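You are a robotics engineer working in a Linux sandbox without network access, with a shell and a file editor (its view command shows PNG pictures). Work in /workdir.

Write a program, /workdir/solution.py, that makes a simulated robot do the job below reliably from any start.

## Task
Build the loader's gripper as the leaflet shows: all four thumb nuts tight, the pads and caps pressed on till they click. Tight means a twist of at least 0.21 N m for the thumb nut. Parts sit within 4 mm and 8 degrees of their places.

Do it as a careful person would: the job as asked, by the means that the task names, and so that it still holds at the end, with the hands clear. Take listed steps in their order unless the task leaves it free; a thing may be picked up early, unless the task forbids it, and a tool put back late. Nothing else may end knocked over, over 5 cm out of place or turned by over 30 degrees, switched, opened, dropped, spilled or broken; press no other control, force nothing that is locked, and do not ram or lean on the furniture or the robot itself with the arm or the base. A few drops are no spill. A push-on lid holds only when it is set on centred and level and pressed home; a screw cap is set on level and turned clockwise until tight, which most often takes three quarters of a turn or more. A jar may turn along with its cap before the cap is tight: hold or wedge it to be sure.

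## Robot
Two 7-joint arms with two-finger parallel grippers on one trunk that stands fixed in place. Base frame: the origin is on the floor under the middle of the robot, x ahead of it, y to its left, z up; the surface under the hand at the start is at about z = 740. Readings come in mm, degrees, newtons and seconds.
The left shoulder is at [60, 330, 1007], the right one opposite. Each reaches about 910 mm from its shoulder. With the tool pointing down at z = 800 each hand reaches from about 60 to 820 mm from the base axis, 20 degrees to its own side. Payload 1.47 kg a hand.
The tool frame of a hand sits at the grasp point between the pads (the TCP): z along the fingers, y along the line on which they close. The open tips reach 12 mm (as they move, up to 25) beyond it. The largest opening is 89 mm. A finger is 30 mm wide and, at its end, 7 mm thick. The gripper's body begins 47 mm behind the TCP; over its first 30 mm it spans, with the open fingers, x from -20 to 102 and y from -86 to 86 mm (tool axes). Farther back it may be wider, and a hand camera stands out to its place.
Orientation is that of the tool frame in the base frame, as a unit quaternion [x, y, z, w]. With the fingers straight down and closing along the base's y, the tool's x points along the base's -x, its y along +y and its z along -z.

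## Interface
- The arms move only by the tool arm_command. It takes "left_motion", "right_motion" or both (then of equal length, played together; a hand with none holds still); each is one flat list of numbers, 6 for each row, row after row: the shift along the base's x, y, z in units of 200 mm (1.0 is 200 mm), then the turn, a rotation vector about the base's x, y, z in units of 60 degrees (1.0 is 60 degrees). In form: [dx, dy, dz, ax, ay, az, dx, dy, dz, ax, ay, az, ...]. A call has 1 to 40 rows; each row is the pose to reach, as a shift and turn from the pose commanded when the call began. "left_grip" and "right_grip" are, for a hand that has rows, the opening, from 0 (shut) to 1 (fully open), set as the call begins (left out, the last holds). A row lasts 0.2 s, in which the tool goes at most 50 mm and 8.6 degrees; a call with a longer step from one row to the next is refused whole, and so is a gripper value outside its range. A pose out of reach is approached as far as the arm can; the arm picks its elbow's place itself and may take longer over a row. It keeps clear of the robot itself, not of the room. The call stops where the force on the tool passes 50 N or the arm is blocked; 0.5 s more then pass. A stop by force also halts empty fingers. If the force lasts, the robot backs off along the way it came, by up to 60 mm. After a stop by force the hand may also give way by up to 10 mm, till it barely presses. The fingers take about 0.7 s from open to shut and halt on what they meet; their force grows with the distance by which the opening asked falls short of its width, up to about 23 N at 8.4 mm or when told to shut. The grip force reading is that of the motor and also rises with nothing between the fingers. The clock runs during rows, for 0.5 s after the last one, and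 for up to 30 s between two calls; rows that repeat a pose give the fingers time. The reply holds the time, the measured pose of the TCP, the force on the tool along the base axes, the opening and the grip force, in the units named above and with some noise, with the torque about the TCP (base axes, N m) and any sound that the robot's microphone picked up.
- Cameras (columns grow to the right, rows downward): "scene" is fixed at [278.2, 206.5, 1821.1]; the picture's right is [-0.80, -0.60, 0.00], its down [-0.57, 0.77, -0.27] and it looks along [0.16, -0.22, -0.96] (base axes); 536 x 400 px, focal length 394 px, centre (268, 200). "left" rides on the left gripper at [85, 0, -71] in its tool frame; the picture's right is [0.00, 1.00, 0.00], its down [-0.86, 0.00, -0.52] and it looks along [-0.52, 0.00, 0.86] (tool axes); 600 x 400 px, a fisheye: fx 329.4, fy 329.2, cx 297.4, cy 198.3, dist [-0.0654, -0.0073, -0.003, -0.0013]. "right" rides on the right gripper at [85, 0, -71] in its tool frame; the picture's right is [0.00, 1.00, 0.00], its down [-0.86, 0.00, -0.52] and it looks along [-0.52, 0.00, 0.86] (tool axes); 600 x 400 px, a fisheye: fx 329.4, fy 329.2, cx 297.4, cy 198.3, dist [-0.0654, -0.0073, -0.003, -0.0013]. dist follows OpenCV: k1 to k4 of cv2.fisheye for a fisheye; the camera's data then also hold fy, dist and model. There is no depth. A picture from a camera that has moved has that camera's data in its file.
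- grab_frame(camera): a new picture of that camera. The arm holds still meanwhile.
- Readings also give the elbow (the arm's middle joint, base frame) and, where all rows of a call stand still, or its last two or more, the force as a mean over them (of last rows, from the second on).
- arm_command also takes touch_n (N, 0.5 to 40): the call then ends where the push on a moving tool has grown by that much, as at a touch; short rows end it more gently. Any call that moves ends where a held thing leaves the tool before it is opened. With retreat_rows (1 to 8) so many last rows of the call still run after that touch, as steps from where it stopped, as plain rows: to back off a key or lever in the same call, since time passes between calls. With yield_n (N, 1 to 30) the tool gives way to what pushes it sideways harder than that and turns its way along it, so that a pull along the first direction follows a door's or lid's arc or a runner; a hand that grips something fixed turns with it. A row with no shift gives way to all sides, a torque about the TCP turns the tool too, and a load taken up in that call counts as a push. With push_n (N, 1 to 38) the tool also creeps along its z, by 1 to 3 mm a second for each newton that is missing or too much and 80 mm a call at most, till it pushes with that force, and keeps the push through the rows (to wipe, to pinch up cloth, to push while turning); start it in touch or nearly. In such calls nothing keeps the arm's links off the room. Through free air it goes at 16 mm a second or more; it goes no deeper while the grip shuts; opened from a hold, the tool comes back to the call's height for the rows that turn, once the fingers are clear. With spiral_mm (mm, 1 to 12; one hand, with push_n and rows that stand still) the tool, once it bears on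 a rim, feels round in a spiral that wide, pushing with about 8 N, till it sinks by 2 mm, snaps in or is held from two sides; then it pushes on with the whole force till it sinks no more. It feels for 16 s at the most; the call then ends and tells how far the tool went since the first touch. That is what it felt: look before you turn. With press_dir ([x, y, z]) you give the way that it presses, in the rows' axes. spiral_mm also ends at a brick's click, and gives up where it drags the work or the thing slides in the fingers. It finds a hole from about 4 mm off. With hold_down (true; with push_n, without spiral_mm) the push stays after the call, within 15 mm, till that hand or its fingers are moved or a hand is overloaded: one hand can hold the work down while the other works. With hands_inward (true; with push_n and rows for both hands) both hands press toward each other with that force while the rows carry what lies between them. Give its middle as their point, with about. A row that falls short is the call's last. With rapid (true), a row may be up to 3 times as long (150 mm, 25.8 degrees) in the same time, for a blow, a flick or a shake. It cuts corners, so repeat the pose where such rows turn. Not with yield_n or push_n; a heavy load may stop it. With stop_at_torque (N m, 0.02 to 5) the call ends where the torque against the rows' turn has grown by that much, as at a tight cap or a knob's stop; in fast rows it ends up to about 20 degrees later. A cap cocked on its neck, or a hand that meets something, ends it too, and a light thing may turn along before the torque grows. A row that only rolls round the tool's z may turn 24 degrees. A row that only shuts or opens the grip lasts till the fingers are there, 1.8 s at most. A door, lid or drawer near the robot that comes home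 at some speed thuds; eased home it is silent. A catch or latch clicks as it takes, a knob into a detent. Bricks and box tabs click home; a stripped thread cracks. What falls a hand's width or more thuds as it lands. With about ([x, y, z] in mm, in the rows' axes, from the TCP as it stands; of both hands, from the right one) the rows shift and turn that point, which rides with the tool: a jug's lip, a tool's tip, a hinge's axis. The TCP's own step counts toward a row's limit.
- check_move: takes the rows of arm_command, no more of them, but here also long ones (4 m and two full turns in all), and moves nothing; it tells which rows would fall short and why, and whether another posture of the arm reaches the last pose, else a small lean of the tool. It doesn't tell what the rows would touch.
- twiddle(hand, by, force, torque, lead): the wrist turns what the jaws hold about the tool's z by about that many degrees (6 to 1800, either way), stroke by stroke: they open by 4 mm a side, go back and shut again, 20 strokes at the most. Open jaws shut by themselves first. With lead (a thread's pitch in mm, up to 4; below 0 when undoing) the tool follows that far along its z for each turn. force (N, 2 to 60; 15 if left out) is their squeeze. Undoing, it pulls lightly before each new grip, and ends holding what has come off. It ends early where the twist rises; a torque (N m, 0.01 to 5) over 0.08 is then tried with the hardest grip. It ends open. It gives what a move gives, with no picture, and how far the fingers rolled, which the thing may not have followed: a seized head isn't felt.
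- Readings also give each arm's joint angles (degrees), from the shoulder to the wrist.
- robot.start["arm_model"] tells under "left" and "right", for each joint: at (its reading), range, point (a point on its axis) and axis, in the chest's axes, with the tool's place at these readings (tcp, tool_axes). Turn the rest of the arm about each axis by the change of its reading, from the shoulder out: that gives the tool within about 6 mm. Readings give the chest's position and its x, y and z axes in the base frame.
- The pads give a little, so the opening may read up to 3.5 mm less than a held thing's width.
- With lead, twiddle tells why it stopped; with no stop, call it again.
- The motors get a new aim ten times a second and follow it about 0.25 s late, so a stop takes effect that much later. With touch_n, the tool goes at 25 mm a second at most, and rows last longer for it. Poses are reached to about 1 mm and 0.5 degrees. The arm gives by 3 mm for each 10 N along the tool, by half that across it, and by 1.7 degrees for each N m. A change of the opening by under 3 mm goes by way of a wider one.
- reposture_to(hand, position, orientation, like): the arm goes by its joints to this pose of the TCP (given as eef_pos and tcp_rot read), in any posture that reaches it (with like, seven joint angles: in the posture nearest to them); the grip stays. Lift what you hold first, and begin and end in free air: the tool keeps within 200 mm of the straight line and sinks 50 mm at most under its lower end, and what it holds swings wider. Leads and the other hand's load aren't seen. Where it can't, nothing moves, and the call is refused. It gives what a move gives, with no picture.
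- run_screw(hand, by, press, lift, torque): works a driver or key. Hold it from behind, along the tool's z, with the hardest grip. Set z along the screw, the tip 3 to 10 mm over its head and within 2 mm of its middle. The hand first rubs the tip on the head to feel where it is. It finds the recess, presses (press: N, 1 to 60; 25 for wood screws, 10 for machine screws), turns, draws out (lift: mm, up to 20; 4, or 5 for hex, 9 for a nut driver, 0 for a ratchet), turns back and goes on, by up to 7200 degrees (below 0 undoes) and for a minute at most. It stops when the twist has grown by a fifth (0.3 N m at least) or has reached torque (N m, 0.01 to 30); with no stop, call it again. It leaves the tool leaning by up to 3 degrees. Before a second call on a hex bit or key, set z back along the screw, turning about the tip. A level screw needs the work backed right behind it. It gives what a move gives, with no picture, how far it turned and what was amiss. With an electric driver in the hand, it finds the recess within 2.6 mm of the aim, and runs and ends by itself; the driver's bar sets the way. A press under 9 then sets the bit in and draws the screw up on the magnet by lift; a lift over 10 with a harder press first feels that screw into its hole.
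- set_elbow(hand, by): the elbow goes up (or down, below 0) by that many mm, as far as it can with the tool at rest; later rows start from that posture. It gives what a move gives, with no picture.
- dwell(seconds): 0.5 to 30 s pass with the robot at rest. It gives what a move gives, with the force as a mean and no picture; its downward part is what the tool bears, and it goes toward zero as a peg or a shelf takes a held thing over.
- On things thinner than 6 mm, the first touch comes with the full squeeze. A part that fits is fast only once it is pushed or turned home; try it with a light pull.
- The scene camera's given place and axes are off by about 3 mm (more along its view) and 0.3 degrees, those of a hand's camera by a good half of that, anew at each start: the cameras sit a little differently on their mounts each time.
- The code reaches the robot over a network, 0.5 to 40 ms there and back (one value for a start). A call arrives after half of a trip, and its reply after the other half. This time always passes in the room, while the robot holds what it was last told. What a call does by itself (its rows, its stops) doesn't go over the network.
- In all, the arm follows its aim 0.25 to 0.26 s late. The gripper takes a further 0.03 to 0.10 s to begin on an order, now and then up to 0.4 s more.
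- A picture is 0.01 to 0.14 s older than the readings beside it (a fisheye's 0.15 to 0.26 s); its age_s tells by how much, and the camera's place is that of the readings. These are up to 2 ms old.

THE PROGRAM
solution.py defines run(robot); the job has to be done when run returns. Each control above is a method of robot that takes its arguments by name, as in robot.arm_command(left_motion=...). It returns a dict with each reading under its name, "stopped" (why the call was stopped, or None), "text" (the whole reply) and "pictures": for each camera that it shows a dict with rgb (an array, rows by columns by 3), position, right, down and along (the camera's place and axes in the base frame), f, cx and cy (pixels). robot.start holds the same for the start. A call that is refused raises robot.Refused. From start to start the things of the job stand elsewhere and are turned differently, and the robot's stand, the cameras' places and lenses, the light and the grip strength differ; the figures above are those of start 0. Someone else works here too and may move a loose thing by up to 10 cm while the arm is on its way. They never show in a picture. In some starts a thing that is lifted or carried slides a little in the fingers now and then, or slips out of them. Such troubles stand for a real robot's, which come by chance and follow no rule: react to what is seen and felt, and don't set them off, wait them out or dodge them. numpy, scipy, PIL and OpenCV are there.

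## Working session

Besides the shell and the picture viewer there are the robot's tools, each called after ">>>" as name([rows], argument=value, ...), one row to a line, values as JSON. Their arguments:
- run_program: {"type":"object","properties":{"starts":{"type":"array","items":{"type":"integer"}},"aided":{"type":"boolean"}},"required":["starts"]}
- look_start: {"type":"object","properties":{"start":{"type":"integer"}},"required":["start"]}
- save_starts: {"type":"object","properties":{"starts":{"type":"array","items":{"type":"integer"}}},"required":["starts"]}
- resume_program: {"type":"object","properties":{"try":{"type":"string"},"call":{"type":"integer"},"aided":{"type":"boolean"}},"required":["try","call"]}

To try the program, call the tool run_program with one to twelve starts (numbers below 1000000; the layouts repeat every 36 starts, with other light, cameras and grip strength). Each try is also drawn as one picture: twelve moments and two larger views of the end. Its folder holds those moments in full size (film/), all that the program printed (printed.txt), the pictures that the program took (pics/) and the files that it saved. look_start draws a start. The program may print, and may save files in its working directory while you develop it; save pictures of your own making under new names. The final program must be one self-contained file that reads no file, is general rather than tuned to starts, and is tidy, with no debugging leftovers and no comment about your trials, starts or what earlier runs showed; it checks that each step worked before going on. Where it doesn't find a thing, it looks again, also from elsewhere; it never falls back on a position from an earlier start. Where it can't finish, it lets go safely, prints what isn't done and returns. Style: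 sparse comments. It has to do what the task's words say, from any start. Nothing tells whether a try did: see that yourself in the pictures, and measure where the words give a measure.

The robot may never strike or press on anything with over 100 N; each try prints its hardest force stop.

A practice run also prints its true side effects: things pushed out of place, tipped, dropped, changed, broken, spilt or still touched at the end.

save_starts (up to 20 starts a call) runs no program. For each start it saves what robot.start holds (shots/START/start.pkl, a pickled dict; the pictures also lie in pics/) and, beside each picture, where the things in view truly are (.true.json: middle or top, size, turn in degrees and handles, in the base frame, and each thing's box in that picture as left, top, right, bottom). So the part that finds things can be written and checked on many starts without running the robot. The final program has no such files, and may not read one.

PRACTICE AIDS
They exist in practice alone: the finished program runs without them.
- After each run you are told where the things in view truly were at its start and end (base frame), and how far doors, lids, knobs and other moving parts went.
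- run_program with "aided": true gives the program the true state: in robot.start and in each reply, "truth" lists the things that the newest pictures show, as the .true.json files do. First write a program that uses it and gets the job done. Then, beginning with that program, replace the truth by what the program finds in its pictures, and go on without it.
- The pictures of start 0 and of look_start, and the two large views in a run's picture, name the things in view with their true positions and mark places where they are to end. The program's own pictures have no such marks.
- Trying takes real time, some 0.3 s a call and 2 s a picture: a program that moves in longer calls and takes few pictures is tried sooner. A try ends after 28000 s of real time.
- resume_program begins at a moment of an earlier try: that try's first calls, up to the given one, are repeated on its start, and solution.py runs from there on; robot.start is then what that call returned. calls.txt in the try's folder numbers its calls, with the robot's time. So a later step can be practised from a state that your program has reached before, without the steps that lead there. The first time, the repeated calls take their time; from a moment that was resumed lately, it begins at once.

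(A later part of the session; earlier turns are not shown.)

>>> run_program(starts=[13044,13082,13123,13140,13178,13215,13253,13291,13328,13365,13407,13446])

```text
start 13044: the program ran to its end; ended at 1726 s after 623 calls; force stops 0; side effects: none; picture: runs/036_start13044/film.png
truly, at the start (base frame, mm): air cylinder middle [353.0, 324.0, 761.0], turned -138.0 degrees; slide rail middle [410.0, 10.0, 745.0], turned -23.0 degrees; flanged bush middle [400.0, 116.0, 751.0], turned 180.0 degrees; finger lever middle [353.0, 70.0, 755.0], turned -90.0 degrees; toggle link middle [314.0, 45.0, 746.0], turned 92.0 degrees; spacer sleeve middle [324.0, -170.0, 749.0], turned -11.0 degrees; flanged bush middle [631.0, 137.0, 751.0], turned -36.0 degrees; finger lever middle [396.0, -200.0, 755.0], turned -90.0 degrees; toggle link middle [440.0, -225.0, 746.0], turned 102.0 degrees; spacer sleeve middle [708.0, -366.0, 749.0], turned 153.0 degrees; cover plate middle [550.0, -421.0, 745.0], turned -74.0 degrees; jaw pad middle [329.0, -463.0, 751.0], turned 47.0 degrees; port cap middle [636.0, 234.0, 753.0], turned 124.0 degrees; jaw pad middle [450.0, -376.0, 751.0], turned 49.0 degrees; port cap middle [507.0, 308.0, 753.0], turned 1.0 degrees; thumb nut middle [518.0, -518.0, 758.0], turned -157.0 degrees
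truly, at the end (base frame, mm): air cylinder middle [525.0, 39.0, 793.0], turned -90.0 degrees; slide rail middle [526.0, -149.0, 777.0], turned -90.0 degrees; flanged bush middle [561.0, -75.0, 783.0], turned 179.0 degrees; finger lever middle [555.0, -134.0, 797.0], turned -96.0 degrees; toggle link middle [499.0, -25.0, 800.0], turned 56.0 degrees; spacer sleeve middle [489.0, -75.0, 803.0], turned 154.0 degrees; finger lever middle [494.0, -134.0, 797.0], turned -85.0 degrees; toggle link middle [551.0, -25.0, 800.0], turned -53.0 degrees; spacer sleeve middle [561.0, -75.0, 803.0], turned -169.0 degrees; cover plate middle [525.0, -61.0, 817.0], turned -90.0 degrees; jaw pad middle [546.0, -224.0, 805.0], turned -49.0 degrees; port cap middle [524.0, 82.0, 817.0], turned 154.0 degrees; jaw pad middle [502.0, -225.0, 805.0], turned -174.0 degrees; port cap middle [525.0, 38.0, 817.0], turned -14.0 degrees; thumb nut middle [565.0, 60.0, 802.0], turned 92.0 degrees; thumb nut middle [561.0, -75.0, 840.0], turned -89.0 degrees
Trying again: the flanged bush slipped out.
Trying again: the spacer sleeve slipped out.
Trying again: the cover plate slipped out.
Trying again: the cover plate isn't where it was.
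Trying again: the thumb nut slipped out.
The gripper is built.

start 13082: the program ran to its end; ended at 1666 s after 607 calls; force stops 0; side effects: none; picture: runs/036_start13082/film.png
truly, at the start (base frame, mm): air cylinder middle [661.0, 392.0, 761.0], turned -109.0 degrees; slide rail middle [445.0, -123.0, 745.0], turned 5.0 degrees; flanged bush middle [468.0, 34.0, 751.0], turned 32.0 degrees; finger lever middle [645.0, 226.0, 755.0], turned 175.0 degrees; toggle link middle [508.0, -342.0, 746.0], turned -110.0 degrees; spacer sleeve middle [780.0, -218.0, 749.0], turned -94.0 degrees; flanged bush middle [796.0, 211.0, 751.0], turned 148.0 degrees; finger lever middle [485.0, -150.0, 755.0], turned -90.0 degrees; toggle link middle [616.0, -432.0, 746.0], turned -177.0 degrees; spacer sleeve middle [599.0, -491.0, 749.0], turned -23.0 degrees; cover plate middle [801.0, -31.0, 745.0], turned -177.0 degrees; jaw pad middle [469.0, -448.0, 751.0], turned 38.0 degrees; port cap middle [568.0, -93.0, 753.0], turned -123.0 degrees; jaw pad middle [765.0, -288.0, 751.0], turned 85.0 degrees; port cap middle [555.0, 389.0, 753.0], turned -18.0 degrees; thumb nut middle [684.0, -333.0, 758.0], turned 84.0 degrees
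truly, at the end (base frame, mm): air cylinder middle [675.0, 88.0, 793.0], turned -90.0 degrees; slide rail middle [676.0, -99.0, 777.0], turned 90.0 degrees; finger lever middle [644.0, -84.0, 797.0], turned -85.0 degrees; toggle link middle [649.0, 24.0, 800.0], turned 53.0 degrees; flanged bush middle [639.0, -25.0, 783.0], turned 88.0 degrees; finger lever middle [707.0, -84.0, 797.0], turned -95.0 degrees; toggle link middle [701.0, 25.0, 800.0], turned -53.0 degrees; cover plate middle [676.0, -11.0, 817.0], turned -90.0 degrees; jaw pad middle [700.0, -174.0, 805.0], turned 78.0 degrees; port cap middle [675.0, 131.0, 817.0], turned -63.0 degrees; jaw pad middle [652.0, -174.0, 805.0], turned 150.0 degrees; port cap middle [675.0, 87.0, 817.0], turned 27.0 degrees; thumb nut middle [635.0, 110.0, 802.0], turned 94.0 degrees; thumb nut middle [639.0, -25.0, 840.0], turned 132.0 degrees; thumb nut middle [715.0, 110.0, 802.0], turned 22.0 degrees; thumb nut middle [711.0, -25.0, 840.0], turned -62.0 degrees
The gripper is built.

start 13123: the program ran to its end; ended at 1565 s after 558 calls; force stops 0; side effects: none; picture: runs/036_start13123/film.png
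truly, at the start (base frame, mm): air cylinder middle [592.0, 360.0, 761.0], turned -6.0 degrees; slide rail middle [578.0, 521.0, 745.0], turned 16.0 degrees; flanged bush middle [599.0, 260.0, 751.0], turned 174.0 degrees; finger lever middle [429.0, 159.0, 755.0], turned -96.0 degrees; toggle link middle [549.0, -289.0, 746.0], turned -107.0 degrees; spacer sleeve middle [631.0, -431.0, 749.0], turned -142.0 degrees; flanged bush middle [492.0, 306.0, 751.0], turned 55.0 degrees; finger lever middle [506.0, 29.0, 755.0], turned 89.0 degrees; toggle link middle [730.0, 140.0, 746.0], turned 91.0 degrees; spacer sleeve middle [766.0, -222.0, 749.0], turned -7.0 degrees; cover plate middle [886.0, -288.0, 745.0], turned -20.0 degrees; jaw pad middle [707.0, 43.0, 751.0], turned 140.0 degrees; port cap middle [482.0, 206.0, 753.0], turned 66.0 degrees; jaw pad middle [418.0, -232.0, 751.0], turned -73.0 degrees; port cap middle [715.0, 295.0, 753.0], turned 162.0 degrees; thumb nut middle [475.0, -446.0, 758.0], turned 15.0 degrees
truly, at the end (base frame, mm): air cylinder middle [626.0, 138.0, 793.0], turned -90.0 degrees; slide rail middle [626.0, -50.0, 777.0], turned 90.0 degrees; flanged bush middle [589.0, 25.0, 783.0], turned 143.0 degrees; finger lever middle [656.0, -35.0, 797.0], turned -95.0 degrees; toggle link middle [651.0, 74.0, 800.0], turned 125.0 degrees; spacer sleeve middle [661.0, 25.0, 803.0], turned -22.0 degrees; flanged bush middle [661.0, 25.0, 783.0], turned 40.0 degrees; finger lever middle [595.0, -34.0, 797.0], turned -85.0 degrees; toggle link middle [599.0, 74.0, 800.0], turned -127.0 degrees; spacer sleeve middle [590.0, 25.0, 803.0], turned 23.0 degrees; cover plate middle [626.0, 39.0, 817.0], turned -90.0 degrees; jaw pad middle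 [603.0, -125.0, 805.0], turned -140.0 degrees; port cap middle [626.0, 181.0, 817.0], turned -70.0 degrees; jaw pad middle [648.0, -125.0, 805.0], turned -19.0 degrees; port cap middle [626.0, 137.0, 817.0], turned 148.0 degrees; thumb nut middle [585.0, 160.0, 802.0], turned 27.0 degrees
Trying again: the spacer sleeve needs another grip.
The gripper is built.

start 13140: the program ran to its end; ended at 1464 s after 478 calls; force stops 0; side effects: none; picture: runs/036_start13140/film.png
truly, at the start (base frame, mm): air cylinder middle [676.0, 317.0, 761.0], turned 20.0 degrees; slide rail middle [727.0, 183.0, 745.0], turned -86.0 degrees; flanged bush middle [355.0, 386.0, 751.0], turned -68.0 degrees; finger lever middle [388.0, 117.0, 755.0], turned -109.0 degrees; toggle link middle [466.0, -237.0, 746.0], turned -158.0 degrees; spacer sleeve middle [689.0, -217.0, 749.0], turned -100.0 degrees; flanged bush middle [457.0, 325.0, 751.0], turned -179.0 degrees; finger lever middle [379.0, -149.0, 755.0], turned -79.0 degrees; toggle link middle [445.0, -378.0, 746.0], turned 162.0 degrees; spacer sleeve middle [479.0, -305.0, 749.0], turned 91.0 degrees; cover plate middle [586.0, -367.0, 745.0], turned 11.0 degrees; jaw pad middle [716.0, -71.0, 751.0], turned -23.0 degrees; port cap middle [461.0, -23.0, 753.0], turned 164.0 degrees; jaw pad middle [690.0, -134.0, 751.0], turned -22.0 degrees; port cap middle [516.0, 241.0, 753.0], turned -154.0 degrees; thumb nut middle [709.0, -350.0, 758.0], turned -156.0 degrees
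truly, at the end (base frame, mm): air cylinder middle [575.0, 88.0, 793.0], turned -90.0 degrees; slide rail middle [576.0, -99.0, 777.0], turned -90.0 degrees; flanged bush middle [611.0, -25.0, 783.0], turned -112.0 degrees; finger lever middle [606.0, -85.0, 797.0], turned -95.0 degrees; toggle link middle [549.0, 25.0, 800.0], turned -128.0 degrees; spacer sleeve middle [540.0, -25.0, 803.0], turned -70.0 degrees; flanged bush middle [539.0, -25.0, 783.0], turned 166.0 degrees; finger lever middle [544.0, -84.0, 797.0], turned -85.0 degrees; toggle link middle [602.0, 24.0, 800.0], turned -54.0 degrees; spacer sleeve middle [611.0, -24.0, 803.0], turned 91.0 degrees; cover plate middle [576.0, -10.0, 817.0], turned -90.0 degrees; jaw pad middle [552.0, -174.0, 805.0], turned 102.0 degrees; port cap middle [575.0, 131.0, 817.0], turned -136.0 degrees; jaw pad middle [599.0, -175.0, 805.0], turned -12.0 degrees; port cap middle [575.0, 87.0, 817.0], turned -169.0 degrees; thumb nut middle [535.0, 110.0, 802.0], turned 89.0 degrees
The gripper is built.

start 13178: the program ran to its end; ended at 1565 s after 552 calls; force stops 0; side effects: none; picture: runs/036_start13178/film.png
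truly, at the start (base frame, mm): air cylinder middle [529.0, 396.0, 761.0], turned 100.0 degrees; slide rail middle [530.0, -177.0, 745.0], turned 5.0 degrees; flanged bush middle [728.0, 176.0, 751.0], turned 162.0 degrees; finger lever middle [404.0, 124.0, 755.0], turned -88.0 degrees; toggle link middle [760.0, -70.0, 746.0], turned -177.0 degrees; spacer sleeve middle [618.0, -467.0, 749.0], turned -159.0 degrees; flanged bush middle [676.0, 342.0, 751.0], turned 124.0 degrees; finger lever middle [468.0, -191.0, 755.0], turned -102.0 degrees; toggle link middle [549.0, -307.0, 746.0], turned -103.0 degrees; spacer sleeve middle [437.0, -354.0, 749.0], turned -85.0 degrees; cover plate middle [715.0, -395.0, 745.0], turned 59.0 degrees; jaw pad middle [519.0, 21.0, 751.0], turned 57.0 degrees; port cap middle [494.0, 250.0, 753.0], turned -142.0 degrees; jaw pad middle [449.0, -437.0, 751.0], turned 51.0 degrees; port cap middle [773.0, 51.0, 753.0], turned 164.0 degrees; thumb nut middle [395.0, -146.0, 758.0], turned 167.0 degrees
truly, at the end (base frame, mm): air cylinder middle [625.0, 89.0, 793.0], turned -90.0 degrees; slide rail middle [624.0, -100.0, 777.0], turned 90.0 degrees; flanged bush middle [589.0, -26.0, 783.0], turned 72.0 degrees; finger lever middle [594.0, -84.0, 797.0], turned -86.0 degrees; toggle link middle [599.0, 25.0, 800.0], turned -126.0 degrees; spacer sleeve middle [661.0, -26.0, 803.0], turned 35.0 degrees; finger lever middle [656.0, -85.0, 797.0], turned -96.0 degrees; toggle link middle [651.0, 24.0, 800.0], turned 126.0 degrees; spacer sleeve middle [589.0, -26.0, 803.0], turned 139.0 degrees; cover plate middle [625.0, -11.0, 817.0], turned -90.0 degrees; jaw pad middle [601.0, -175.0, 805.0], turned 16.0 degrees; port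 cap middle [625.0, 88.0, 817.0], turned -95.0 degrees; jaw pad middle [646.0, -175.0, 805.0], turned -178.0 degrees; port cap middle [625.0, 132.0, 817.0], turned 56.0 degrees; thumb nut middle [665.0, 110.0, 802.0], turned 169.0 degrees; thumb nut middle [585.0, 110.0, 802.0], turned 180.0 degrees
Trying again: the finger lever isn't where it was.
The gripper is built.

start 13215: the program ran to its end; ended at 185 s after 56 calls; force stops 0; side effects: none; picture: runs/036_start13215/film.png
truly, at the start (base frame, mm): air cylinder middle [664.0, 443.0, 761.0], turned 19.0 degrees; slide rail middle [395.0, -49.0, 745.0], turned 142.0 degrees; flanged bush middle [493.0, 412.0, 751.0], turned -99.0 degrees; finger lever middle [388.0, 200.0, 755.0], turned 65.0 degrees; toggle link middle [362.0, -173.0, 746.0], turned 65.0 degrees; spacer sleeve middle [345.0, -284.0, 749.0], turned -153.0 degrees; flanged bush middle [380.0, 364.0, 751.0], turned 11.0 degrees; finger lever middle [297.0, -101.0, 755.0], turned -92.0 degrees; toggle link middle [616.0, -353.0, 746.0], turned -141.0 degrees; spacer sleeve middle [397.0, -320.0, 749.0], turned -92.0 degrees; cover plate middle [633.0, -242.0, 745.0], turned -72.0 degrees; jaw pad middle [422.0, -407.0, 751.0], turned 128.0 degrees; port cap middle [704.0, 241.0, 753.0], turned 85.0 degrees; jaw pad middle [529.0, -391.0, 751.0], turned -118.0 degrees; port cap middle [634.0, 168.0, 753.0], turned -45.0 degrees; thumb nut middle [298.0, -294.0, 758.0], turned 172.0 degrees
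truly, at the end (base frame, mm): air cylinder middle [664.0, 443.0, 761.0], turned 19.0 degrees; slide rail middle [395.0, -49.0, 745.0], turned 142.0 degrees; flanged bush middle [493.0, 412.0, 751.0], turned -99.0 degrees; finger lever middle [388.0, 200.0, 755.0], turned 65.0 degrees; toggle link middle [362.0, -173.0, 746.0], turned 65.0 degrees; spacer sleeve middle [345.0, -284.0, 749.0], turned -153.0 degrees; flanged bush middle [380.0, 364.0, 751.0], turned 11.0 degrees; finger lever middle [297.0, -101.0, 755.0], turned -92.0 degrees; toggle link middle [616.0, -353.0, 746.0], turned -141.0 degrees; spacer sleeve middle [397.0, -320.0, 749.0], turned -92.0 degrees; cover plate middle [633.0, -242.0, 745.0], turned -72.0 degrees; jaw pad middle [422.0, -407.0, 751.0], turned 128.0 degrees; port cap middle [704.0, 241.0, 753.0], turned 85.0 degrees; jaw pad middle [529.0, -391.0, 751.0], turned -118.0 degrees; port cap middle [634.0, 168.0, 753.0], turned -45.0 degrees; thumb nut middle [298.0, -294.0, 758.0], turned 172.0 degrees
Nothing is fitted: the fixture can't be made out from close by.

start 13253: the program ran to its end; ended at 1557 s after 550 calls; force stops 0; side effects: none; picture: runs/036_start13253/film.png
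truly, at the start (base frame, mm): air cylinder middle [676.0, 327.0, 761.0], turned 103.0 degrees; slide rail middle [508.0, -17.0, 745.0], turned 45.0 degrees; flanged bush middle [615.0, 174.0, 751.0], turned 7.0 degrees; finger lever middle [436.0, 62.0, 755.0], turned -90.0 degrees; toggle link middle [542.0, 224.0, 746.0], turned 148.0 degrees; spacer sleeve middle [719.0, -260.0, 749.0], turned -33.0 degrees; flanged bush middle [435.0, 211.0, 751.0], turned -118.0 degrees; finger lever middle [471.0, -262.0, 755.0], turned -110.0 degrees; toggle link middle [463.0, -110.0, 746.0], turned -84.0 degrees; spacer sleeve middle [855.0, -422.0, 749.0], turned -117.0 degrees; cover plate middle [801.0, -265.0, 745.0], turned -1.0 degrees; jaw pad middle [404.0, -115.0, 751.0], turned 14.0 degrees; port cap middle [505.0, 67.0, 753.0], turned -168.0 degrees; jaw pad middle [438.0, -472.0, 751.0], turned 124.0 degrees; port cap middle [468.0, 285.0, 753.0], turned -84.0 degrees; thumb nut middle [623.0, -415.0, 758.0], turned -56.0 degrees
truly, at the end (base frame, mm): air cylinder middle [624.0, 39.0, 793.0], turned -90.0 degrees; slide rail middle [626.0, -150.0, 777.0], turned -90.0 degrees; flanged bush middle [590.0, -75.0, 783.0], turned -38.0 degrees; finger lever middle [594.0, -135.0, 797.0], turned -85.0 degrees; toggle link middle [599.0, -26.0, 800.0], turned -123.0 degrees; finger lever middle [656.0, -135.0, 797.0], turned -94.0 degrees; toggle link middle [651.0, -25.0, 800.0], turned 125.0 degrees; spacer sleeve middle [589.0, -75.0, 803.0], turned -133.0 degrees; cover plate middle [626.0, -61.0, 817.0], turned -90.0 degrees; jaw pad middle [602.0, -225.0, 805.0], turned 49.0 degrees; port cap middle [624.0, 82.0, 817.0], turned 73.0 degrees; jaw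 pad middle [649.0, -226.0, 805.0], turned 149.0 degrees; port cap middle [624.0, 38.0, 817.0], turned -9.0 degrees; thumb nut middle [661.0, -75.0, 840.0], turned -59.0 degrees; thumb nut middle [665.0, 60.0, 802.0], turned -106.0 degrees; thumb nut middle [589.0, -75.0, 840.0], turned -104.0 degrees
The gripper is built.

start 13291: the program ran to its end; ended at 1449 s after 489 calls; force stops 0; side effects: none; picture: runs/036_start13291/film.png
truly, at the start (base frame, mm): air cylinder middle [686.0, 385.0, 761.0], turned 21.0 degrees; slide rail middle [431.0, 366.0, 745.0], turned 26.0 degrees; flanged bush middle [579.0, 243.0, 751.0], turned -68.0 degrees; finger lever middle [390.0, 153.0, 755.0], turned -114.0 degrees; toggle link middle [681.0, 17.0, 746.0], turned 39.0 degrees; spacer sleeve middle [676.0, -212.0, 749.0], turned -7.0 degrees; flanged bush middle [686.0, 74.0, 751.0], turned 61.0 degrees; finger lever middle [387.0, -231.0, 755.0], turned -93.0 degrees; toggle link middle [456.0, -108.0, 746.0], turned -108.0 degrees; spacer sleeve middle [396.0, -97.0, 749.0], turned 176.0 degrees; cover plate middle [466.0, -278.0, 745.0], turned -179.0 degrees; jaw pad middle [683.0, -438.0, 751.0], turned 12.0 degrees; port cap middle [643.0, 199.0, 753.0], turned 140.0 degrees; jaw pad middle [590.0, -266.0, 751.0], turned -3.0 degrees; port cap middle [499.0, 186.0, 753.0], turned 92.0 degrees; thumb nut middle [474.0, -441.0, 758.0], turned -100.0 degrees
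truly, at the end (base frame, mm): air cylinder middle [576.0, 88.0, 793.0], turned -90.0 degrees; slide rail middle [576.0, -99.0, 777.0], turned 90.0 degrees; flanged bush middle [611.0, -25.0, 783.0], turned -100.0 degrees; finger lever middle [607.0, -84.0, 797.0], turned -95.0 degrees; toggle link middle [549.0, 24.0, 800.0], turned -128.0 degrees; spacer sleeve middle [611.0, -25.0, 803.0], turned -68.0 degrees; flanged bush middle [539.0, -25.0, 783.0], turned -10.0 degrees; finger lever middle [544.0, -84.0, 797.0], turned -85.0 degrees; toggle link middle [602.0, 25.0, 800.0], turned 126.0 degrees; spacer sleeve middle [539.0, -25.0, 803.0], turned 177.0 degrees; cover plate middle [575.0, -11.0, 817.0], turned -90.0 degrees; jaw pad middle [599.0, -174.0, 805.0], turned 37.0 degrees; port cap middle [576.0, 87.0, 817.0], turned -56.0 degrees; jaw pad middle [551.0, -174.0, 805.0], turned 62.0 degrees; port cap middle [576.0, 131.0, 817.0], turned -118.0 degrees; thumb nut middle [611.0, -25.0, 840.0], turned -88.0 degrees
The gripper is built.

start 13328: the program ran to its end; ended at 1638 s after 595 calls; force stops 0; side effects: none; picture: runs/036_start13328/film.png
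truly, at the start (base frame, mm): air cylinder middle [456.0, 390.0, 761.0], turned -68.0 degrees; slide rail middle [278.0, 81.0, 745.0], turned -98.0 degrees; flanged bush middle [358.0, 12.0, 751.0], turned -70.0 degrees; finger lever middle [258.0, 226.0, 755.0], turned -82.0 degrees; toggle link middle [604.0, 254.0, 746.0], turned -63.0 degrees; spacer sleeve middle [598.0, 27.0, 749.0], turned 173.0 degrees; flanged bush middle [359.0, 85.0, 751.0], turned 106.0 degrees; finger lever middle [280.0, -63.0, 755.0], turned -96.0 degrees; toggle link middle [355.0, -145.0, 746.0], turned 55.0 degrees; spacer sleeve middle [228.0, -93.0, 749.0], turned -168.0 degrees; cover plate middle [427.0, -254.0, 745.0], turned 90.0 degrees; jaw pad middle [591.0, -335.0, 751.0], turned -98.0 degrees; port cap middle [374.0, 157.0, 753.0], turned 19.0 degrees; jaw pad middle [475.0, -323.0, 751.0], turned 153.0 degrees; port cap middle [333.0, 148.0, 753.0], turned 171.0 degrees; thumb nut middle [274.0, -228.0, 758.0], turned 85.0 degrees
truly, at the end (base frame, mm): air cylinder middle [475.0, 189.0, 793.0], turned -90.0 degrees; slide rail middle [476.0, 1.0, 777.0], turned -90.0 degrees; finger lever middle [444.0, 16.0, 797.0], turned -85.0 degrees; toggle link middle [450.0, 125.0, 800.0], turned -126.0 degrees; spacer sleeve middle [511.0, 75.0, 803.0], turned -156.0 degrees; finger lever middle [507.0, 15.0, 797.0], turned -95.0 degrees; toggle link middle [501.0, 125.0, 800.0], turned 125.0 degrees; spacer sleeve middle [439.0, 75.0, 803.0], turned -18.0 degrees; cover plate middle [475.0, 89.0, 817.0], turned -90.0 degrees; jaw pad middle [499.0, -75.0, 805.0], turned -58.0 degrees; port cap middle [475.0, 188.0, 817.0], turned 19.0 degrees; jaw pad middle [452.0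, -74.0, 805.0], turned -128.0 degrees; port cap middle [475.0, 232.0, 817.0], turned -129.0 degrees; thumb nut middle [511.0, 75.0, 840.0], turned 71.0 degrees; thumb nut middle [435.0, 210.0, 802.0], turned 92.0 degrees; thumb nut middle [515.0, 210.0, 802.0], turned 91.0 degrees
Trying again: the air cylinder isn't where it was.
Trying again: the toggle link slipped out.
The gripper is built.

start 13365: the program ran to its end; ended at 1674 s after 606 calls; force stops 0; side effects: none; picture: runs/036_start13365/film.png
truly, at the start (base frame, mm): air cylinder middle [805.0, 194.0, 761.0], turned 8.0 degrees; slide rail middle [519.0, 162.0, 745.0], turned -169.0 degrees; flanged bush middle [508.0, 421.0, 751.0], turned 180.0 degrees; finger lever middle [431.0, 176.0, 755.0], turned 70.0 degrees; toggle link middle [748.0, 52.0, 746.0], turned 26.0 degrees; spacer sleeve middle [674.0, -358.0, 749.0], turned 110.0 degrees; flanged bush middle [641.0, 376.0, 751.0], turned -150.0 degrees; finger lever middle [421.0, -90.0, 755.0], turned -96.0 degrees; toggle link middle [514.0, -135.0, 746.0], turned -102.0 degrees; spacer sleeve middle [535.0, -486.0, 749.0], turned 175.0 degrees; cover plate middle [661.0, -245.0, 745.0], turned 105.0 degrees; jaw pad middle [547.0, -215.0, 751.0], turned 45.0 degrees; port cap middle [760.0, 320.0, 753.0], turned 57.0 degrees; jaw pad middle [487.0, -207.0, 751.0], turned 64.0 degrees; port cap middle [710.0, 150.0, 753.0], turned -173.0 degrees; thumb nut middle [642.0, -413.0, 758.0], turned -138.0 degrees
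truly, at the end (base frame, mm): air cylinder middle [626.0, 138.0, 793.0], turned -90.0 degrees; slide rail middle [626.0, -49.0, 777.0], turned -90.0 degrees; finger lever middle [657.0, -35.0, 797.0], turned -95.0 degrees; toggle link middle [599.0, 74.0, 800.0], turned -126.0 degrees; flanged bush middle [590.0, 25.0, 783.0], turned -90.0 degrees; finger lever middle [595.0, -35.0, 797.0], turned -85.0 degrees; toggle link middle [652.0, 74.0, 800.0], turned -55.0 degrees; spacer sleeve middle [590.0, 25.0, 803.0], turned 14.0 degrees; cover plate middle [625.0, 39.0, 817.0], turned -90.0 degrees; jaw pad middle [649.0, -125.0, 805.0], turned 85.0 degrees; port cap middle [626.0, 137.0, 817.0], turned 42.0 degrees; jaw pad middle [603.0, -125.0, 805.0], turned 174.0 degrees; port cap middle [625.0, 181.0, 817.0], turned -142.0 degrees; thumb nut middle [665.0, 160.0, 802.0], turned -52.0 degrees; thumb nut middle [661.0, 25.0, 840.0], turned -133.0 degrees; thumb nut middle [585.0, 160.0, 802.0], turned -110.0 degrees
The gripper is built.

start 13407: the program ran to its end; ended at 1439 s after 477 calls; force stops 0; side effects: none; picture: runs/036_start13407/film.png
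truly, at the start (base frame, mm): air cylinder middle [591.0, 326.0, 761.0], turned 38.0 degrees; slide rail middle [505.0, 433.0, 745.0], turned -95.0 degrees; flanged bush middle [448.0, 73.0, 751.0], turned -99.0 degrees; finger lever middle [379.0, 132.0, 755.0], turned -89.0 degrees; toggle link middle [364.0, -341.0, 746.0], turned 87.0 degrees; spacer sleeve middle [451.0, -92.0, 749.0], turned 137.0 degrees; flanged bush middle [432.0, 141.0, 751.0], turned -114.0 degrees; finger lever middle [354.0, -119.0, 755.0], turned -91.0 degrees; toggle link middle [420.0, -233.0, 746.0], turned 61.0 degrees; spacer sleeve middle [602.0, -338.0, 749.0], turned 11.0 degrees; cover plate middle [757.0, -363.0, 745.0], turned -147.0 degrees; jaw pad middle [509.0, -435.0, 751.0], turned -77.0 degrees; port cap middle [506.0, 225.0, 753.0], turned -23.0 degrees; jaw pad middle [459.0, -374.0, 751.0], turned 180.0 degrees; port cap middle [397.0, 293.0, 753.0], turned -143.0 degrees; thumb nut middle [655.0, -469.0, 758.0], turned -145.0 degrees
truly, at the end (base frame, mm): air cylinder middle [576.0, 89.0, 793.0], turned -90.0 degrees; slide rail middle [575.0, -100.0, 777.0], turned -90.0 degrees; flanged bush middle [539.0, -25.0, 783.0], turned -100.0 degrees; finger lever middle [606.0, -85.0, 797.0], turned -94.0 degrees; toggle link middle [601.0, 24.0, 800.0], turned 124.0 degrees; spacer sleeve middle [540.0, -25.0, 803.0], turned -58.0 degrees; flanged bush middle [611.0, -26.0, 783.0], turned -129.0 degrees; finger lever middle [545.0, -85.0, 797.0], turned -85.0 degrees; toggle link middle [550.0, 24.0, 800.0], turned 56.0 degrees; spacer sleeve middle [611.0, -25.0, 803.0], turned 41.0 degrees; cover plate middle [576.0, -11.0, 817.0], turned -90.0 degrees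; jaw pad middle [600.0, -176.0, 805.0], turned -51.0 degrees; port cap middle [575.0, 132.0, 817.0], turned 10.0 degrees; jaw pad middle [553.0, -176.0, 805.0], turned -101.0 degrees; port cap middle [576.0, 88.0, 817.0], turned -156.0 degrees; thumb nut middle [615.0, 110.0, 802.0], turned -119.0 degrees
Trying again: the thumb nut isn't where it was.
The gripper is built.

start 13446: the program ran to its end; ended at 1628 s after 600 calls; force stops 0; side effects: none; picture: runs/036_start13446/film.png
truly, at the start (base frame, mm): air cylinder middle [631.0, 409.0, 761.0], turned -117.0 degrees; slide rail middle [562.0, -21.0, 745.0], turned -32.0 degrees; flanged bush middle [765.0, 221.0, 751.0], turned -160.0 degrees; finger lever middle [540.0, 151.0, 755.0], turned 73.0 degrees; toggle link middle [706.0, -330.0, 746.0], turned -99.0 degrees; spacer sleeve middle [503.0, -408.0, 749.0], turned 53.0 degrees; flanged bush middle [828.0, 32.0, 751.0], turned 7.0 degrees; finger lever middle [488.0, -210.0, 755.0], turned -77.0 degrees; toggle link middle [787.0, -169.0, 746.0], turned -47.0 degrees; spacer sleeve middle [573.0, -220.0, 749.0], turned 97.0 degrees; cover plate middle [808.0, -362.0, 745.0], turned 56.0 degrees; jaw pad middle [623.0, -420.0, 751.0], turned -133.0 degrees; port cap middle [446.0, 299.0, 753.0], turned -49.0 degrees; jaw pad middle [611.0, -352.0, 751.0], turned 30.0 degrees; port cap middle [463.0, -6.0, 753.0], turned 34.0 degrees; thumb nut middle [583.0, -271.0, 758.0], turned -14.0 degrees
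truly, at the end (base frame, mm): air cylinder middle [675.0, 88.0, 793.0], turned -90.0 degrees; slide rail middle [676.0, -100.0, 777.0], turned -90.0 degrees; finger lever middle [644.0, -85.0, 797.0], turned -86.0 degrees; toggle link middle [700.0, 25.0, 800.0], turned 126.0 degrees; finger lever middle [707.0, -85.0, 797.0], turned -94.0 degrees; toggle link middle [650.0, 24.0, 800.0], turned 57.0 degrees; cover plate middle [675.0, -12.0, 817.0], turned -90.0 degrees; jaw pad middle [699.0, -175.0, 805.0], turned -108.0 degrees; port cap middle [675.0, 87.0, 817.0], turned -63.0 degrees; jaw pad middle [650.0, -176.0, 805.0], turned 64.0 degrees; port cap middle [675.0, 131.0, 817.0], turned 94.0 degrees; thumb nut middle [715.0, 110.0, 802.0], turned 34.0 degrees; thumb nut middle [635.0, 110.0, 802.0], turned -33.0 degrees; thumb nut middle [711.0, -25.0, 840.0], turned -16.0 degrees; thumb nut middle [639.0, -25.0, 840.0], turned -172.0 degrees
The gripper is built.
```

```bash
cd /workdir; ls; cmp solution.py old/solution_036.py && echo same; ls runs | tail -15; ls runs/036_start13215 runs/036_start13215/pics | head -100; cat runs/036_start13215/printed.txt | head -50
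```

```text
dev
old
pics
runs
shots
solution.py
src
start0
v
same
035_start12379
035_start12418
035_start12455
036_start13044
036_start13082
036_start13123
036_start13140
036_start13178
036_start13215
036_start13253
036_start13291
036_start13328
036_start13365
036_start13407
036_start13446
runs/036_start13215:
calls.txt
film
film.png
pics
printed.txt
solution.py

runs/036_start13215/pics:
000_left.json
000_left.png
000_right.json
000_right.png
000_scene.json
000_scene.png
004_left.json
004_left.png
006_left.json
006_left.png
010_left.json
010_left.png
012_left.json
012_left.png
016_right.json
016_right.png
019_right.json
019_right.png
021_right.json
021_right.png
024_right.json
024_right.png
027_right.json
027_right.png
029_right.json
029_right.png
032_right.json
032_right.png
034_right.json
034_right.png
038_left.json
038_left.png
041_left.json
041_left.png
044_left.json
044_left.png
047_left.json
047_left.png
050_left.json
050_left.png
052_left.json
052_left.png
054_left.json
054_left.png
058_left.json
058_left.png
062_right.json
062_right.png
064_right.json
064_right.png
067_right.json
067_right.png
069_right.json
069_right.png
Nothing is fitted: the fixture can't be made out from close by.
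```

```bash
cd /workdir; wc -l src/*; cat src/k_lookout.py; cat src/f_bench.py
```

```text
    90 src/a_head.py
   165 src/b_solid.py
    89 src/c_models.py
   184 src/d_view.py
   138 src/e_find.py
   218 src/f_bench.py
   158 src/g_stray.py
   205 src/h_hand.py
   159 src/i_mover.py
   260 src/j_grips.py
   126 src/k_lookout.py
   416 src/l_job.py
  2208 total


# ---------------------------------------------------------------- looking about

LOOKOUTS = [(s * X, Y, yaw) for X, Y, yaw in ((330, 0, 90), (150, -150, 150), (350, 120, 30), (380, -120, 0), (120, 60, 200))
            for s in SIDES]


class Lookout(Planner):
    def overview(self):
        """Find the fixture from afar; gives the pictures of both hands and of the scene."""
        pictures = self.robot.start["pictures"]
        for _ in range(4):
            scene = View(pictures["scene"], np.zeros(6))
            scene.table = table_colour(scene)
            views = [hand.view_of(pictures[hand.name]) for hand in self.hands] + [scene]
            with suppress(Missing):
                self.bench = Bench(views)
                return views
            for hand in self.hands:
                hand.by([-20, 50 * hand.side, 10])
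            time.sleep(0.5)
            pictures = {name: self.robot.grab_frame(camera=name)["pictures"][name] for name in pictures}
        raise Missing("the fixture isn't in sight")

    def survey(self):
        *views, scene = self.overview()
        bench = self.bench
        note('base', bench.base[:3, 3], heading(bench.base[:, 0]))  #DEV
        for _ in range(3):
            del views[2:]
            for hand in sorted(self.hands, key=lambda h: h.side * h.aim[1, 3]):
                bench.pictures = self.round_fixture(hand)
                views += bench.pictures
            bench.base, fixes, support = calibrate(views, bench.base)
            if support > 0.48:
                break
        else:
            raise Trouble("the fixture can't be made out from close by")
        note('base', bench.base[:3, 3], heading(bench.base[:, 0]))  #DEV
        for hand in self.hands:
            hand.fix = fixes[hand.name]
        bench.find_leaflet(views + [scene])
        for i, view in enumerate(views):
            bench.study(view, bench.base[:3, 3], 600 if i < 2 else 320, 2.0)
        for kind in bench.missing():
            with suppress(Trouble):
                self.hunt(kind)

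    def busy(self):
        return min(self.hands, key=lambda hand: hand.parked)

    def hand_for(self, p):
        return max(self.hands, key=lambda hand: min(hand.slack(aimed(*p, 0)), 60) + hand.side * p[1] / 5 - 15 * hand.parked)

    def pictures_from(self, hand, poses):
        self.spread(hand, 89)
        poses = sorted((T for T in poses if T is not None), key=lambda T: self.posture(hand, [hand.leaned(T)])[6])
        views = []
        for T in poses[::-1] if hand.angles()[6] > 0 else poses:
            with suppress(NoWay):
                self.travel(hand, T)
                views.append(hand.look())
        return views

    def round_fixture(self, hand):
        self.spread(hand, 89)
        p = apply(self.bench.base, [-5, 0, 165])
        return self.pictures_from(hand, [self.viewpoint(hand, p, yaw, 10, 55) for yaw in (45, 135, 225, 315)])

    def tour(self, hand):
        """Four pictures of the fixture, by which the levers and the parts around it are brought up to date."""
        views = self.round_fixture(hand)
        for lever in self.bench.levers():
            for within, rises in ((4, [0]), (50, [0]), (50, [6, 9, 12])):
                if self.bench.refit_lever(views, lever, within, rises):
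                    break
        for view in views:
            self.bench.study(view, self.bench.base[:3, 3], 320, 2.0)
        return views

    def around(self, p, height, yaws, pitch=0.0):
        hand = self.hand_for(p)
        self.spread(hand, 89)
        p = np.r_[p[:2], height]
        views = self.pictures_from(hand, [self.viewpoint(hand, p, yaw(hand), pitch) for yaw in yaws])
        for view in views:
            self.bench.study(view, p, 2 * (height - TABLE), 1.5 if height < 920 else 2.0)
        return views

    def hunt(self, kind):
        """Look for a missing part, first where it was last seen, then farther and farther from there."""
        bench = self.bench
        near = bench.base[:3, 3] if bench.last_seen is None else bench.last_seen
        places = [(apart(near, p), p, 980, [lambda hand, yaw=yaw: -hand.side * yaw], 12)
                  for X, Y, yaw in LOOKOUTS for p in [apply(bench.base, [X, Y, 0])]]
        places.append((0, near, 910, [lambda hand, yaw=yaw: yaw + heading(hand.outward(near)) for yaw in (110, 250)], 0))
        places.append((gap(np.r_[near[:2], TABLE][None], bench.built(), 500) - 60,))
        views, tried, toured = [], [], False
        for _, *place in sorted(places, key=lambda place: place[0]):
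            if kind not in bench.missing():
                return
            note('hunt', kind, place[:1])  #DEV
            views += self.around(*place) if place else self.tour(next(h for h in self.hands if h.name == bench.pictures[0].name))
            toured |= not place
            clues = [Clue(view, bench, kind) for view in views] if kind in bench.missing() else []
            for spot in suspects(clues, kind)[:3]:
                fresh = all(apart(spot, p) > 25 for p in tried)
                if kind in bench.missing() and fresh and (toured or gap(spot[None], bench.built(), 100) >= 100):
                    tried.append(spot)
                    self.locate(kind, spot, clues)

    def locate(self, kind, spot, clues):
        """Take close pictures of a suspect place, and list the part if it lies there."""
        bench, solids = self.bench, SHAPES[kind]
        note('suspect', spot)  #DEV
        height = spot[2] + 85 + 0.25 * np.ptp(corners_of(solids), axis=0).max()
        views = self.around(spot, height, [lambda hand, yaw=yaw: yaw + heading(hand.outward(spot)) for yaw in (60, 180, 300)])
        T = pose_of(clues + [Clue(view, bench, kind) for view in views], bench, kind, spot) if kind in bench.missing() else None
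        if T is None:
            return
        if tilt_of(T) < 4:
            T = moved(T, np.r_[0, 0, 0, turning(T[:3, 2], UP)], apply(T, middle(solids)))
            T = raised(T, (TABLE - T[2, 3]) * (abs(TABLE - T[2, 3]) < 2.5))
        bench.loose.append(Part(kind, T, 150))
        for view in views: show(view, [(solids, T)], 'stray')  #DEV


# ---------------------------------------------------------------- what is where on the bench

class Trouble(Exception):
    """A step didn't work out; it may be tried afresh."""


class Refusal(Trouble):
    """The robot wouldn't take a call."""


class NoWay(Trouble):
    """The arm can't get there without touching something."""


class Dropped(Trouble):
    """The held part has left the fingers."""


class Missing(Trouble):
    """A search of the whole bench hasn't turned the part up."""


class Unseen(Trouble):
    """A part felt right, but the pictures don't show it in its seat."""


class Part:
    """`seen_from`: the distance of the picture that gave its pose; `doubt`: how far it may stick out of its hold."""

    def __init__(self, kind, T, seen_from=np.inf):
        self.kind, self.T, self.seen_from, self.doubt = kind, T, seen_from, 0.0
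        self.solids, self.kit = SHAPES[kind], KIT[kind]

    def thing(self):
        return self.solids, self.T

    def centre(self):
        return apply(self.T, middle(self.solids))

    def clearance(self, things):
        return gap(apply(self.T, skin(self.solids)), things)

    def overlaps(self, other):
        return apart(self.centre(), other.centre()) < 12 or self.clearance([other.thing()]) < -2

    def play(self, shift, spin, rise=0.0):
        return shift, shift, rise, 0, 0, spin * bool(self.kit.period or 20 < tilt_of(self.T) < 160)


def flipped(solids, T, way=(180, 0, 0)):
    """The pose turned over about the middle of the part's body."""
    centre = middle(solids if solids[0].round_as else solids[:1])
    return T @ pose(centre, turn(way)) @ pose(-centre)


class Bench:
    def __init__(self, views):
        self.loose, self.fitted, self.pictures, self.misleading, self.last_seen = [], [], [], [], None
        plans = [Plan(v, v.table, (150, -700), (1350, 700), 3.0) for v in views]
        hits = [T for p in plans for _, T in p.find("fixture", FIXTURE, [np.eye(4)], [range(-105, -70, 5)], anywhere=True)[:1]]
        hit = best_fit(views, FIXTURE, hits, ON_TABLE) if hits else None
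        if not hit or hit.support < 0.35:
            raise Missing("the fixture isn't in sight")
        self.base = hit.T
        self.find_leaflet(views)

    def find_leaflet(self, views):
        plans = [Plan(v, v.table, (150, -700), (1350, 700), 4.0) for v in views]
        bare = np.float32(np.any([p.masks["table"] for p in plans], axis=0))
        foot, play = [block(0, 100, -215, 215, 0, 0.1)], np.array([28, 70])
        _, self.leaflet = max((plans[0].slide(foot, self.base @ flat(0, 230, 0, yaw), 1 - bare, bare, play)
                               for yaw in range(66, 115, 2)), key=lambda hit: hit[0])

    def built(self, without=None):
        return [(FIXTURE, self.base)] + [p.thing() for p in self.fitted if p is not without]

    def things(self, without=None):
        return self.built(without) + [(LEAFLET, self.leaflet)] + [p.thing() for p in self.loose if p is not without]

    def upright(self):
        return [(LEAFLET, self.leaflet), (WALLS, self.base)]

    def obstacles(self, without=None):
        return self.things(without) + [(WALLS, self.base)]

    def on_table(self, p, margin=0.0):
        return TABLE_TOP.distance(apply(inverse(self.base), p)) < -margin

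    def in_sight(self, view, part):
        """The share of the part that this picture can show."""
        X = apply(part.T, np.vstack([s.points[::2] for s in part.solids]))
        ok = view.inside(view.project(X), 8) & ~view.hidden(X, view.covers, 1.0)
        return float((ok & ~view.hidden(X, self.things(part), -0.5)).mean())

    def confirm(self, plan, part):
        """Refit a loose part in this picture; False if it isn't there."""
        view, others = plan.view, self.things(part)
        far = np.linalg.norm(part.centre() - view.eye)
        reaches = (10, 6, 3, 2, 1.5) if far < 0.7 * part.seen_from else (4, 2, 1.5)
        T, support, _ = fit_about(0.7 * (far < 230), [view], part.solids, part.T, part.play(5, 5), others, reaches)
        if support < 0.5 or plan.share(part.kind, part.solids, T, others) < 0.4:
            return False
        if far < 1.3 * part.seen_from:
            part.T, part.seen_from = T, far
        return True

    def study(self, view, centre, radius, step):
        """Bring the list of loose parts up to date around a point; gives those that the picture shows."""
        plan = Plan(view, view.table, centre[:2] - radius, centre[:2] + radius, step)
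        shown = []
        for part in [p for p in self.loose if np.abs(p.centre() - centre)[:2].max() < radius - 40]:
            sight = self.in_sight(view, part)
            if sight > 0.45 and self.confirm(plan, part):
                shown.append(part)
            elif sight > 0.8 and np.linalg.norm(part.centre() - view.eye) < max(1.5 * part.seen_from, 350):
                note('gone', part.kind, part.T[:3, 3])  #DEV
                self.lose(part)
        for kind, kit in KIT.items():
            if sum(p.kind == kind for p in self.fitted) == kit.count:
                continue
            yaws = np.arange(0, kit.period, 5 if kind == "finger lever" else 10) if kit.period else [0]
            for score, T in plan.find(kind, SHAPES[kind], [np.eye(4)], [yaws], self.things()):
                part = Part(kind, T, np.linalg.norm(T[:3, 3] - view.eye))
                twins = [T, T @ flat(0, 0, 0, 180)] if kind == "cover plate" else [T]
                part.T, support, _ = best_fit([view], part.solids, twins, part.play(20, 20), self.things(), (8, 5, 3, 2, 1.5))
                rivals = [p for p in self.loose if part.overlaps(p)]
                if any(p in shown or p.seen_from < part.seen_from for p in rivals):
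                    continue
                needed = 0.8 if any(apart(part.centre(), p) < 12 for p in self.misleading) else max(0.6, 1.25 - score)
                if score > 0.4 and support > needed and self.in_sight(view, part) > 0.6 and self.on_table(part.centre(), 10):
                    note('new', kind, part.T[:3, 3], heading(part.T[:, 0]), score, support, len(rivals))  #DEV
                    self.loose = [p for p in self.loose if p not in rivals] + [part]
                    shown.append(part)
        return shown

    def lose(self, part):
        self.loose, self.fitted = ([p for p in parts if p is not part] for parts in (self.loose, self.fitted))
        self.last_seen = part.centre()

    def distrust(self, part):
        self.lose(part)
        self.misleading.append(part.centre())

    def turned_over(self, view, part):
        """Whether a round part that was taken to be upright stands on its head."""
        if part.kit.period or part.kit.reversible or tilt_of(part.T) > 1:
            return False
        hits = [fit([view], part.solids, T, part.play(2, 0), self.things(part)) for T in (part.T, flipped(part.solids, part.T))]
        note('over', part.kind, [round(merit(h)) for h in hits])  #DEV
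        return merit(hits[1]) > merit(hits[0]) + 3

    def seated(self, views, part):
        """Whether the pictures show a part at its pose, which is brought up to date."""
        hit = max((fit(views, part.solids, raised(part.T, h), part.play(0.7, 2, 1), self.things(part)) for h in (0, 3, 6)), key=merit)
        shift = hit.T[:3, 3] - part.T[:3, 3]
        note('seated', part.kind, shift, (inverse(self.base) @ hit.T)[:2, 3], heading((inverse(self.base) @ hit.T)[:, 0]), hit.support, hit.count)  #DEV
        if hit.support < 0.5 or abs(shift[2]) > 2.8 or np.hypot(*shift[:2]) > 2.5:
            return False
        part.T = raised(hit.T, -shift[2])
        return True

    def levers(self):
        return [p for p in self.fitted if p.kind == "finger lever"]

    def refit_lever(self, views, lever, within, rises=(0,)):
        """Find a fitted lever's swing, up to so many degrees from what it was, with its tip tilted up by about one of `rises`."""
        hits = []
        for angle, rise in product(range(-within, within + 1, 2), rises):
            T = flat(*lever.T[:2, 3], TABLE + 42 + rise / 5, heading(lever.T[:, 0]) + angle) @ pose([0, 0, 0], turn([0, -rise, 0]))
            spread = (0.3, 0.3, rise / 5, rise / 3, rise / 3, 2)
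            hits.append(fit(views, lever.solids, T, spread, self.things(lever), (4, 2, 1.5), pivot=T[:3, 3]))
        hit = max(hits, key=merit)
        note('lever', (inverse(self.base) @ hit.T)[:2, 3], heading((inverse(self.base) @ hit.T)[:, 0]), hit.support, round(tilt_of(hit.T)))  #DEV
        if hit.support > 0.45:
            lever.T = hit.T
        return hit.support > 0.45

    def missing(self):
        return [kind for kind, kit in KIT.items() if sum(p.kind == kind for p in self.loose + self.fitted) < kit.count]


def calibrate(views, base):
    """Fit the fixture's pose and both hand cameras' errors together; also gives the share of its edges that is found."""
    guesses = [shifted(base, [x, y, 0]) for x, y in product(range(-16, 17, 8), repeat=2)]
    base, names = best_fit(views[::2], FIXTURE, guesses, ON_TABLE, (), (9, 5, 3)).T, sorted({v.name for v in views})
    prior = np.array([5, 5, 2] + [1.8, 1.8, 1.8, 0.2, 0.2, 0.2] * len(names))
    scatter = [4, 4, 0.2] + [3, 3, 3, 0, 0, 0] * len(names)

    def place(x):
        for view in views:
            view.correct(x[3 + 6 * names.index(view.name):][:6])
        return moved(base, np.r_[x[:2], 0, 0, 0, x[2]], base[:3, 3])

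    def settle(x):
        for reach in (14, 9, 6, 6, 4, 4, 2.5, 1.5, 1.5):
            T, seen = place(x), []
            for view in views:
                P, t = view.edges(FIXTURE, T)
                if len(P) > 3:
                    seen.append((view, P, *view.search(apply(T, P), t @ T[:3, :3].T, reach)))

            def residuals(y):
                M = place(y)
                return np.concatenate([((v.project(apply(M, P)) - q) * n).sum(1) for v, P, q, n, _ in seen])

            x, _, _ = solve(residuals, np.concatenate([s[-1] for s in seen]) * 0.3, x, prior, reach / 3)
        T = place(x)
        return min(fit([v for v in views if v.name == name], FIXTURE, T, ON_TABLE, (), (1.5,)).support for name in names), x

    random, (support, x) = np.random.default_rng(0), settle(0 * prior)
    for _ in range(25):
        if support < 0.62:
            note('recalibrate', support)  #DEV
            support, x = max((support, x), settle(random.normal(0, scatter)), key=lambda hit: hit[0])
    note('calibrated', x, support)  #DEV
    return place(x), {name: x[3 + 6 * i:][:6] for i, name in enumerate(names)}, support
```

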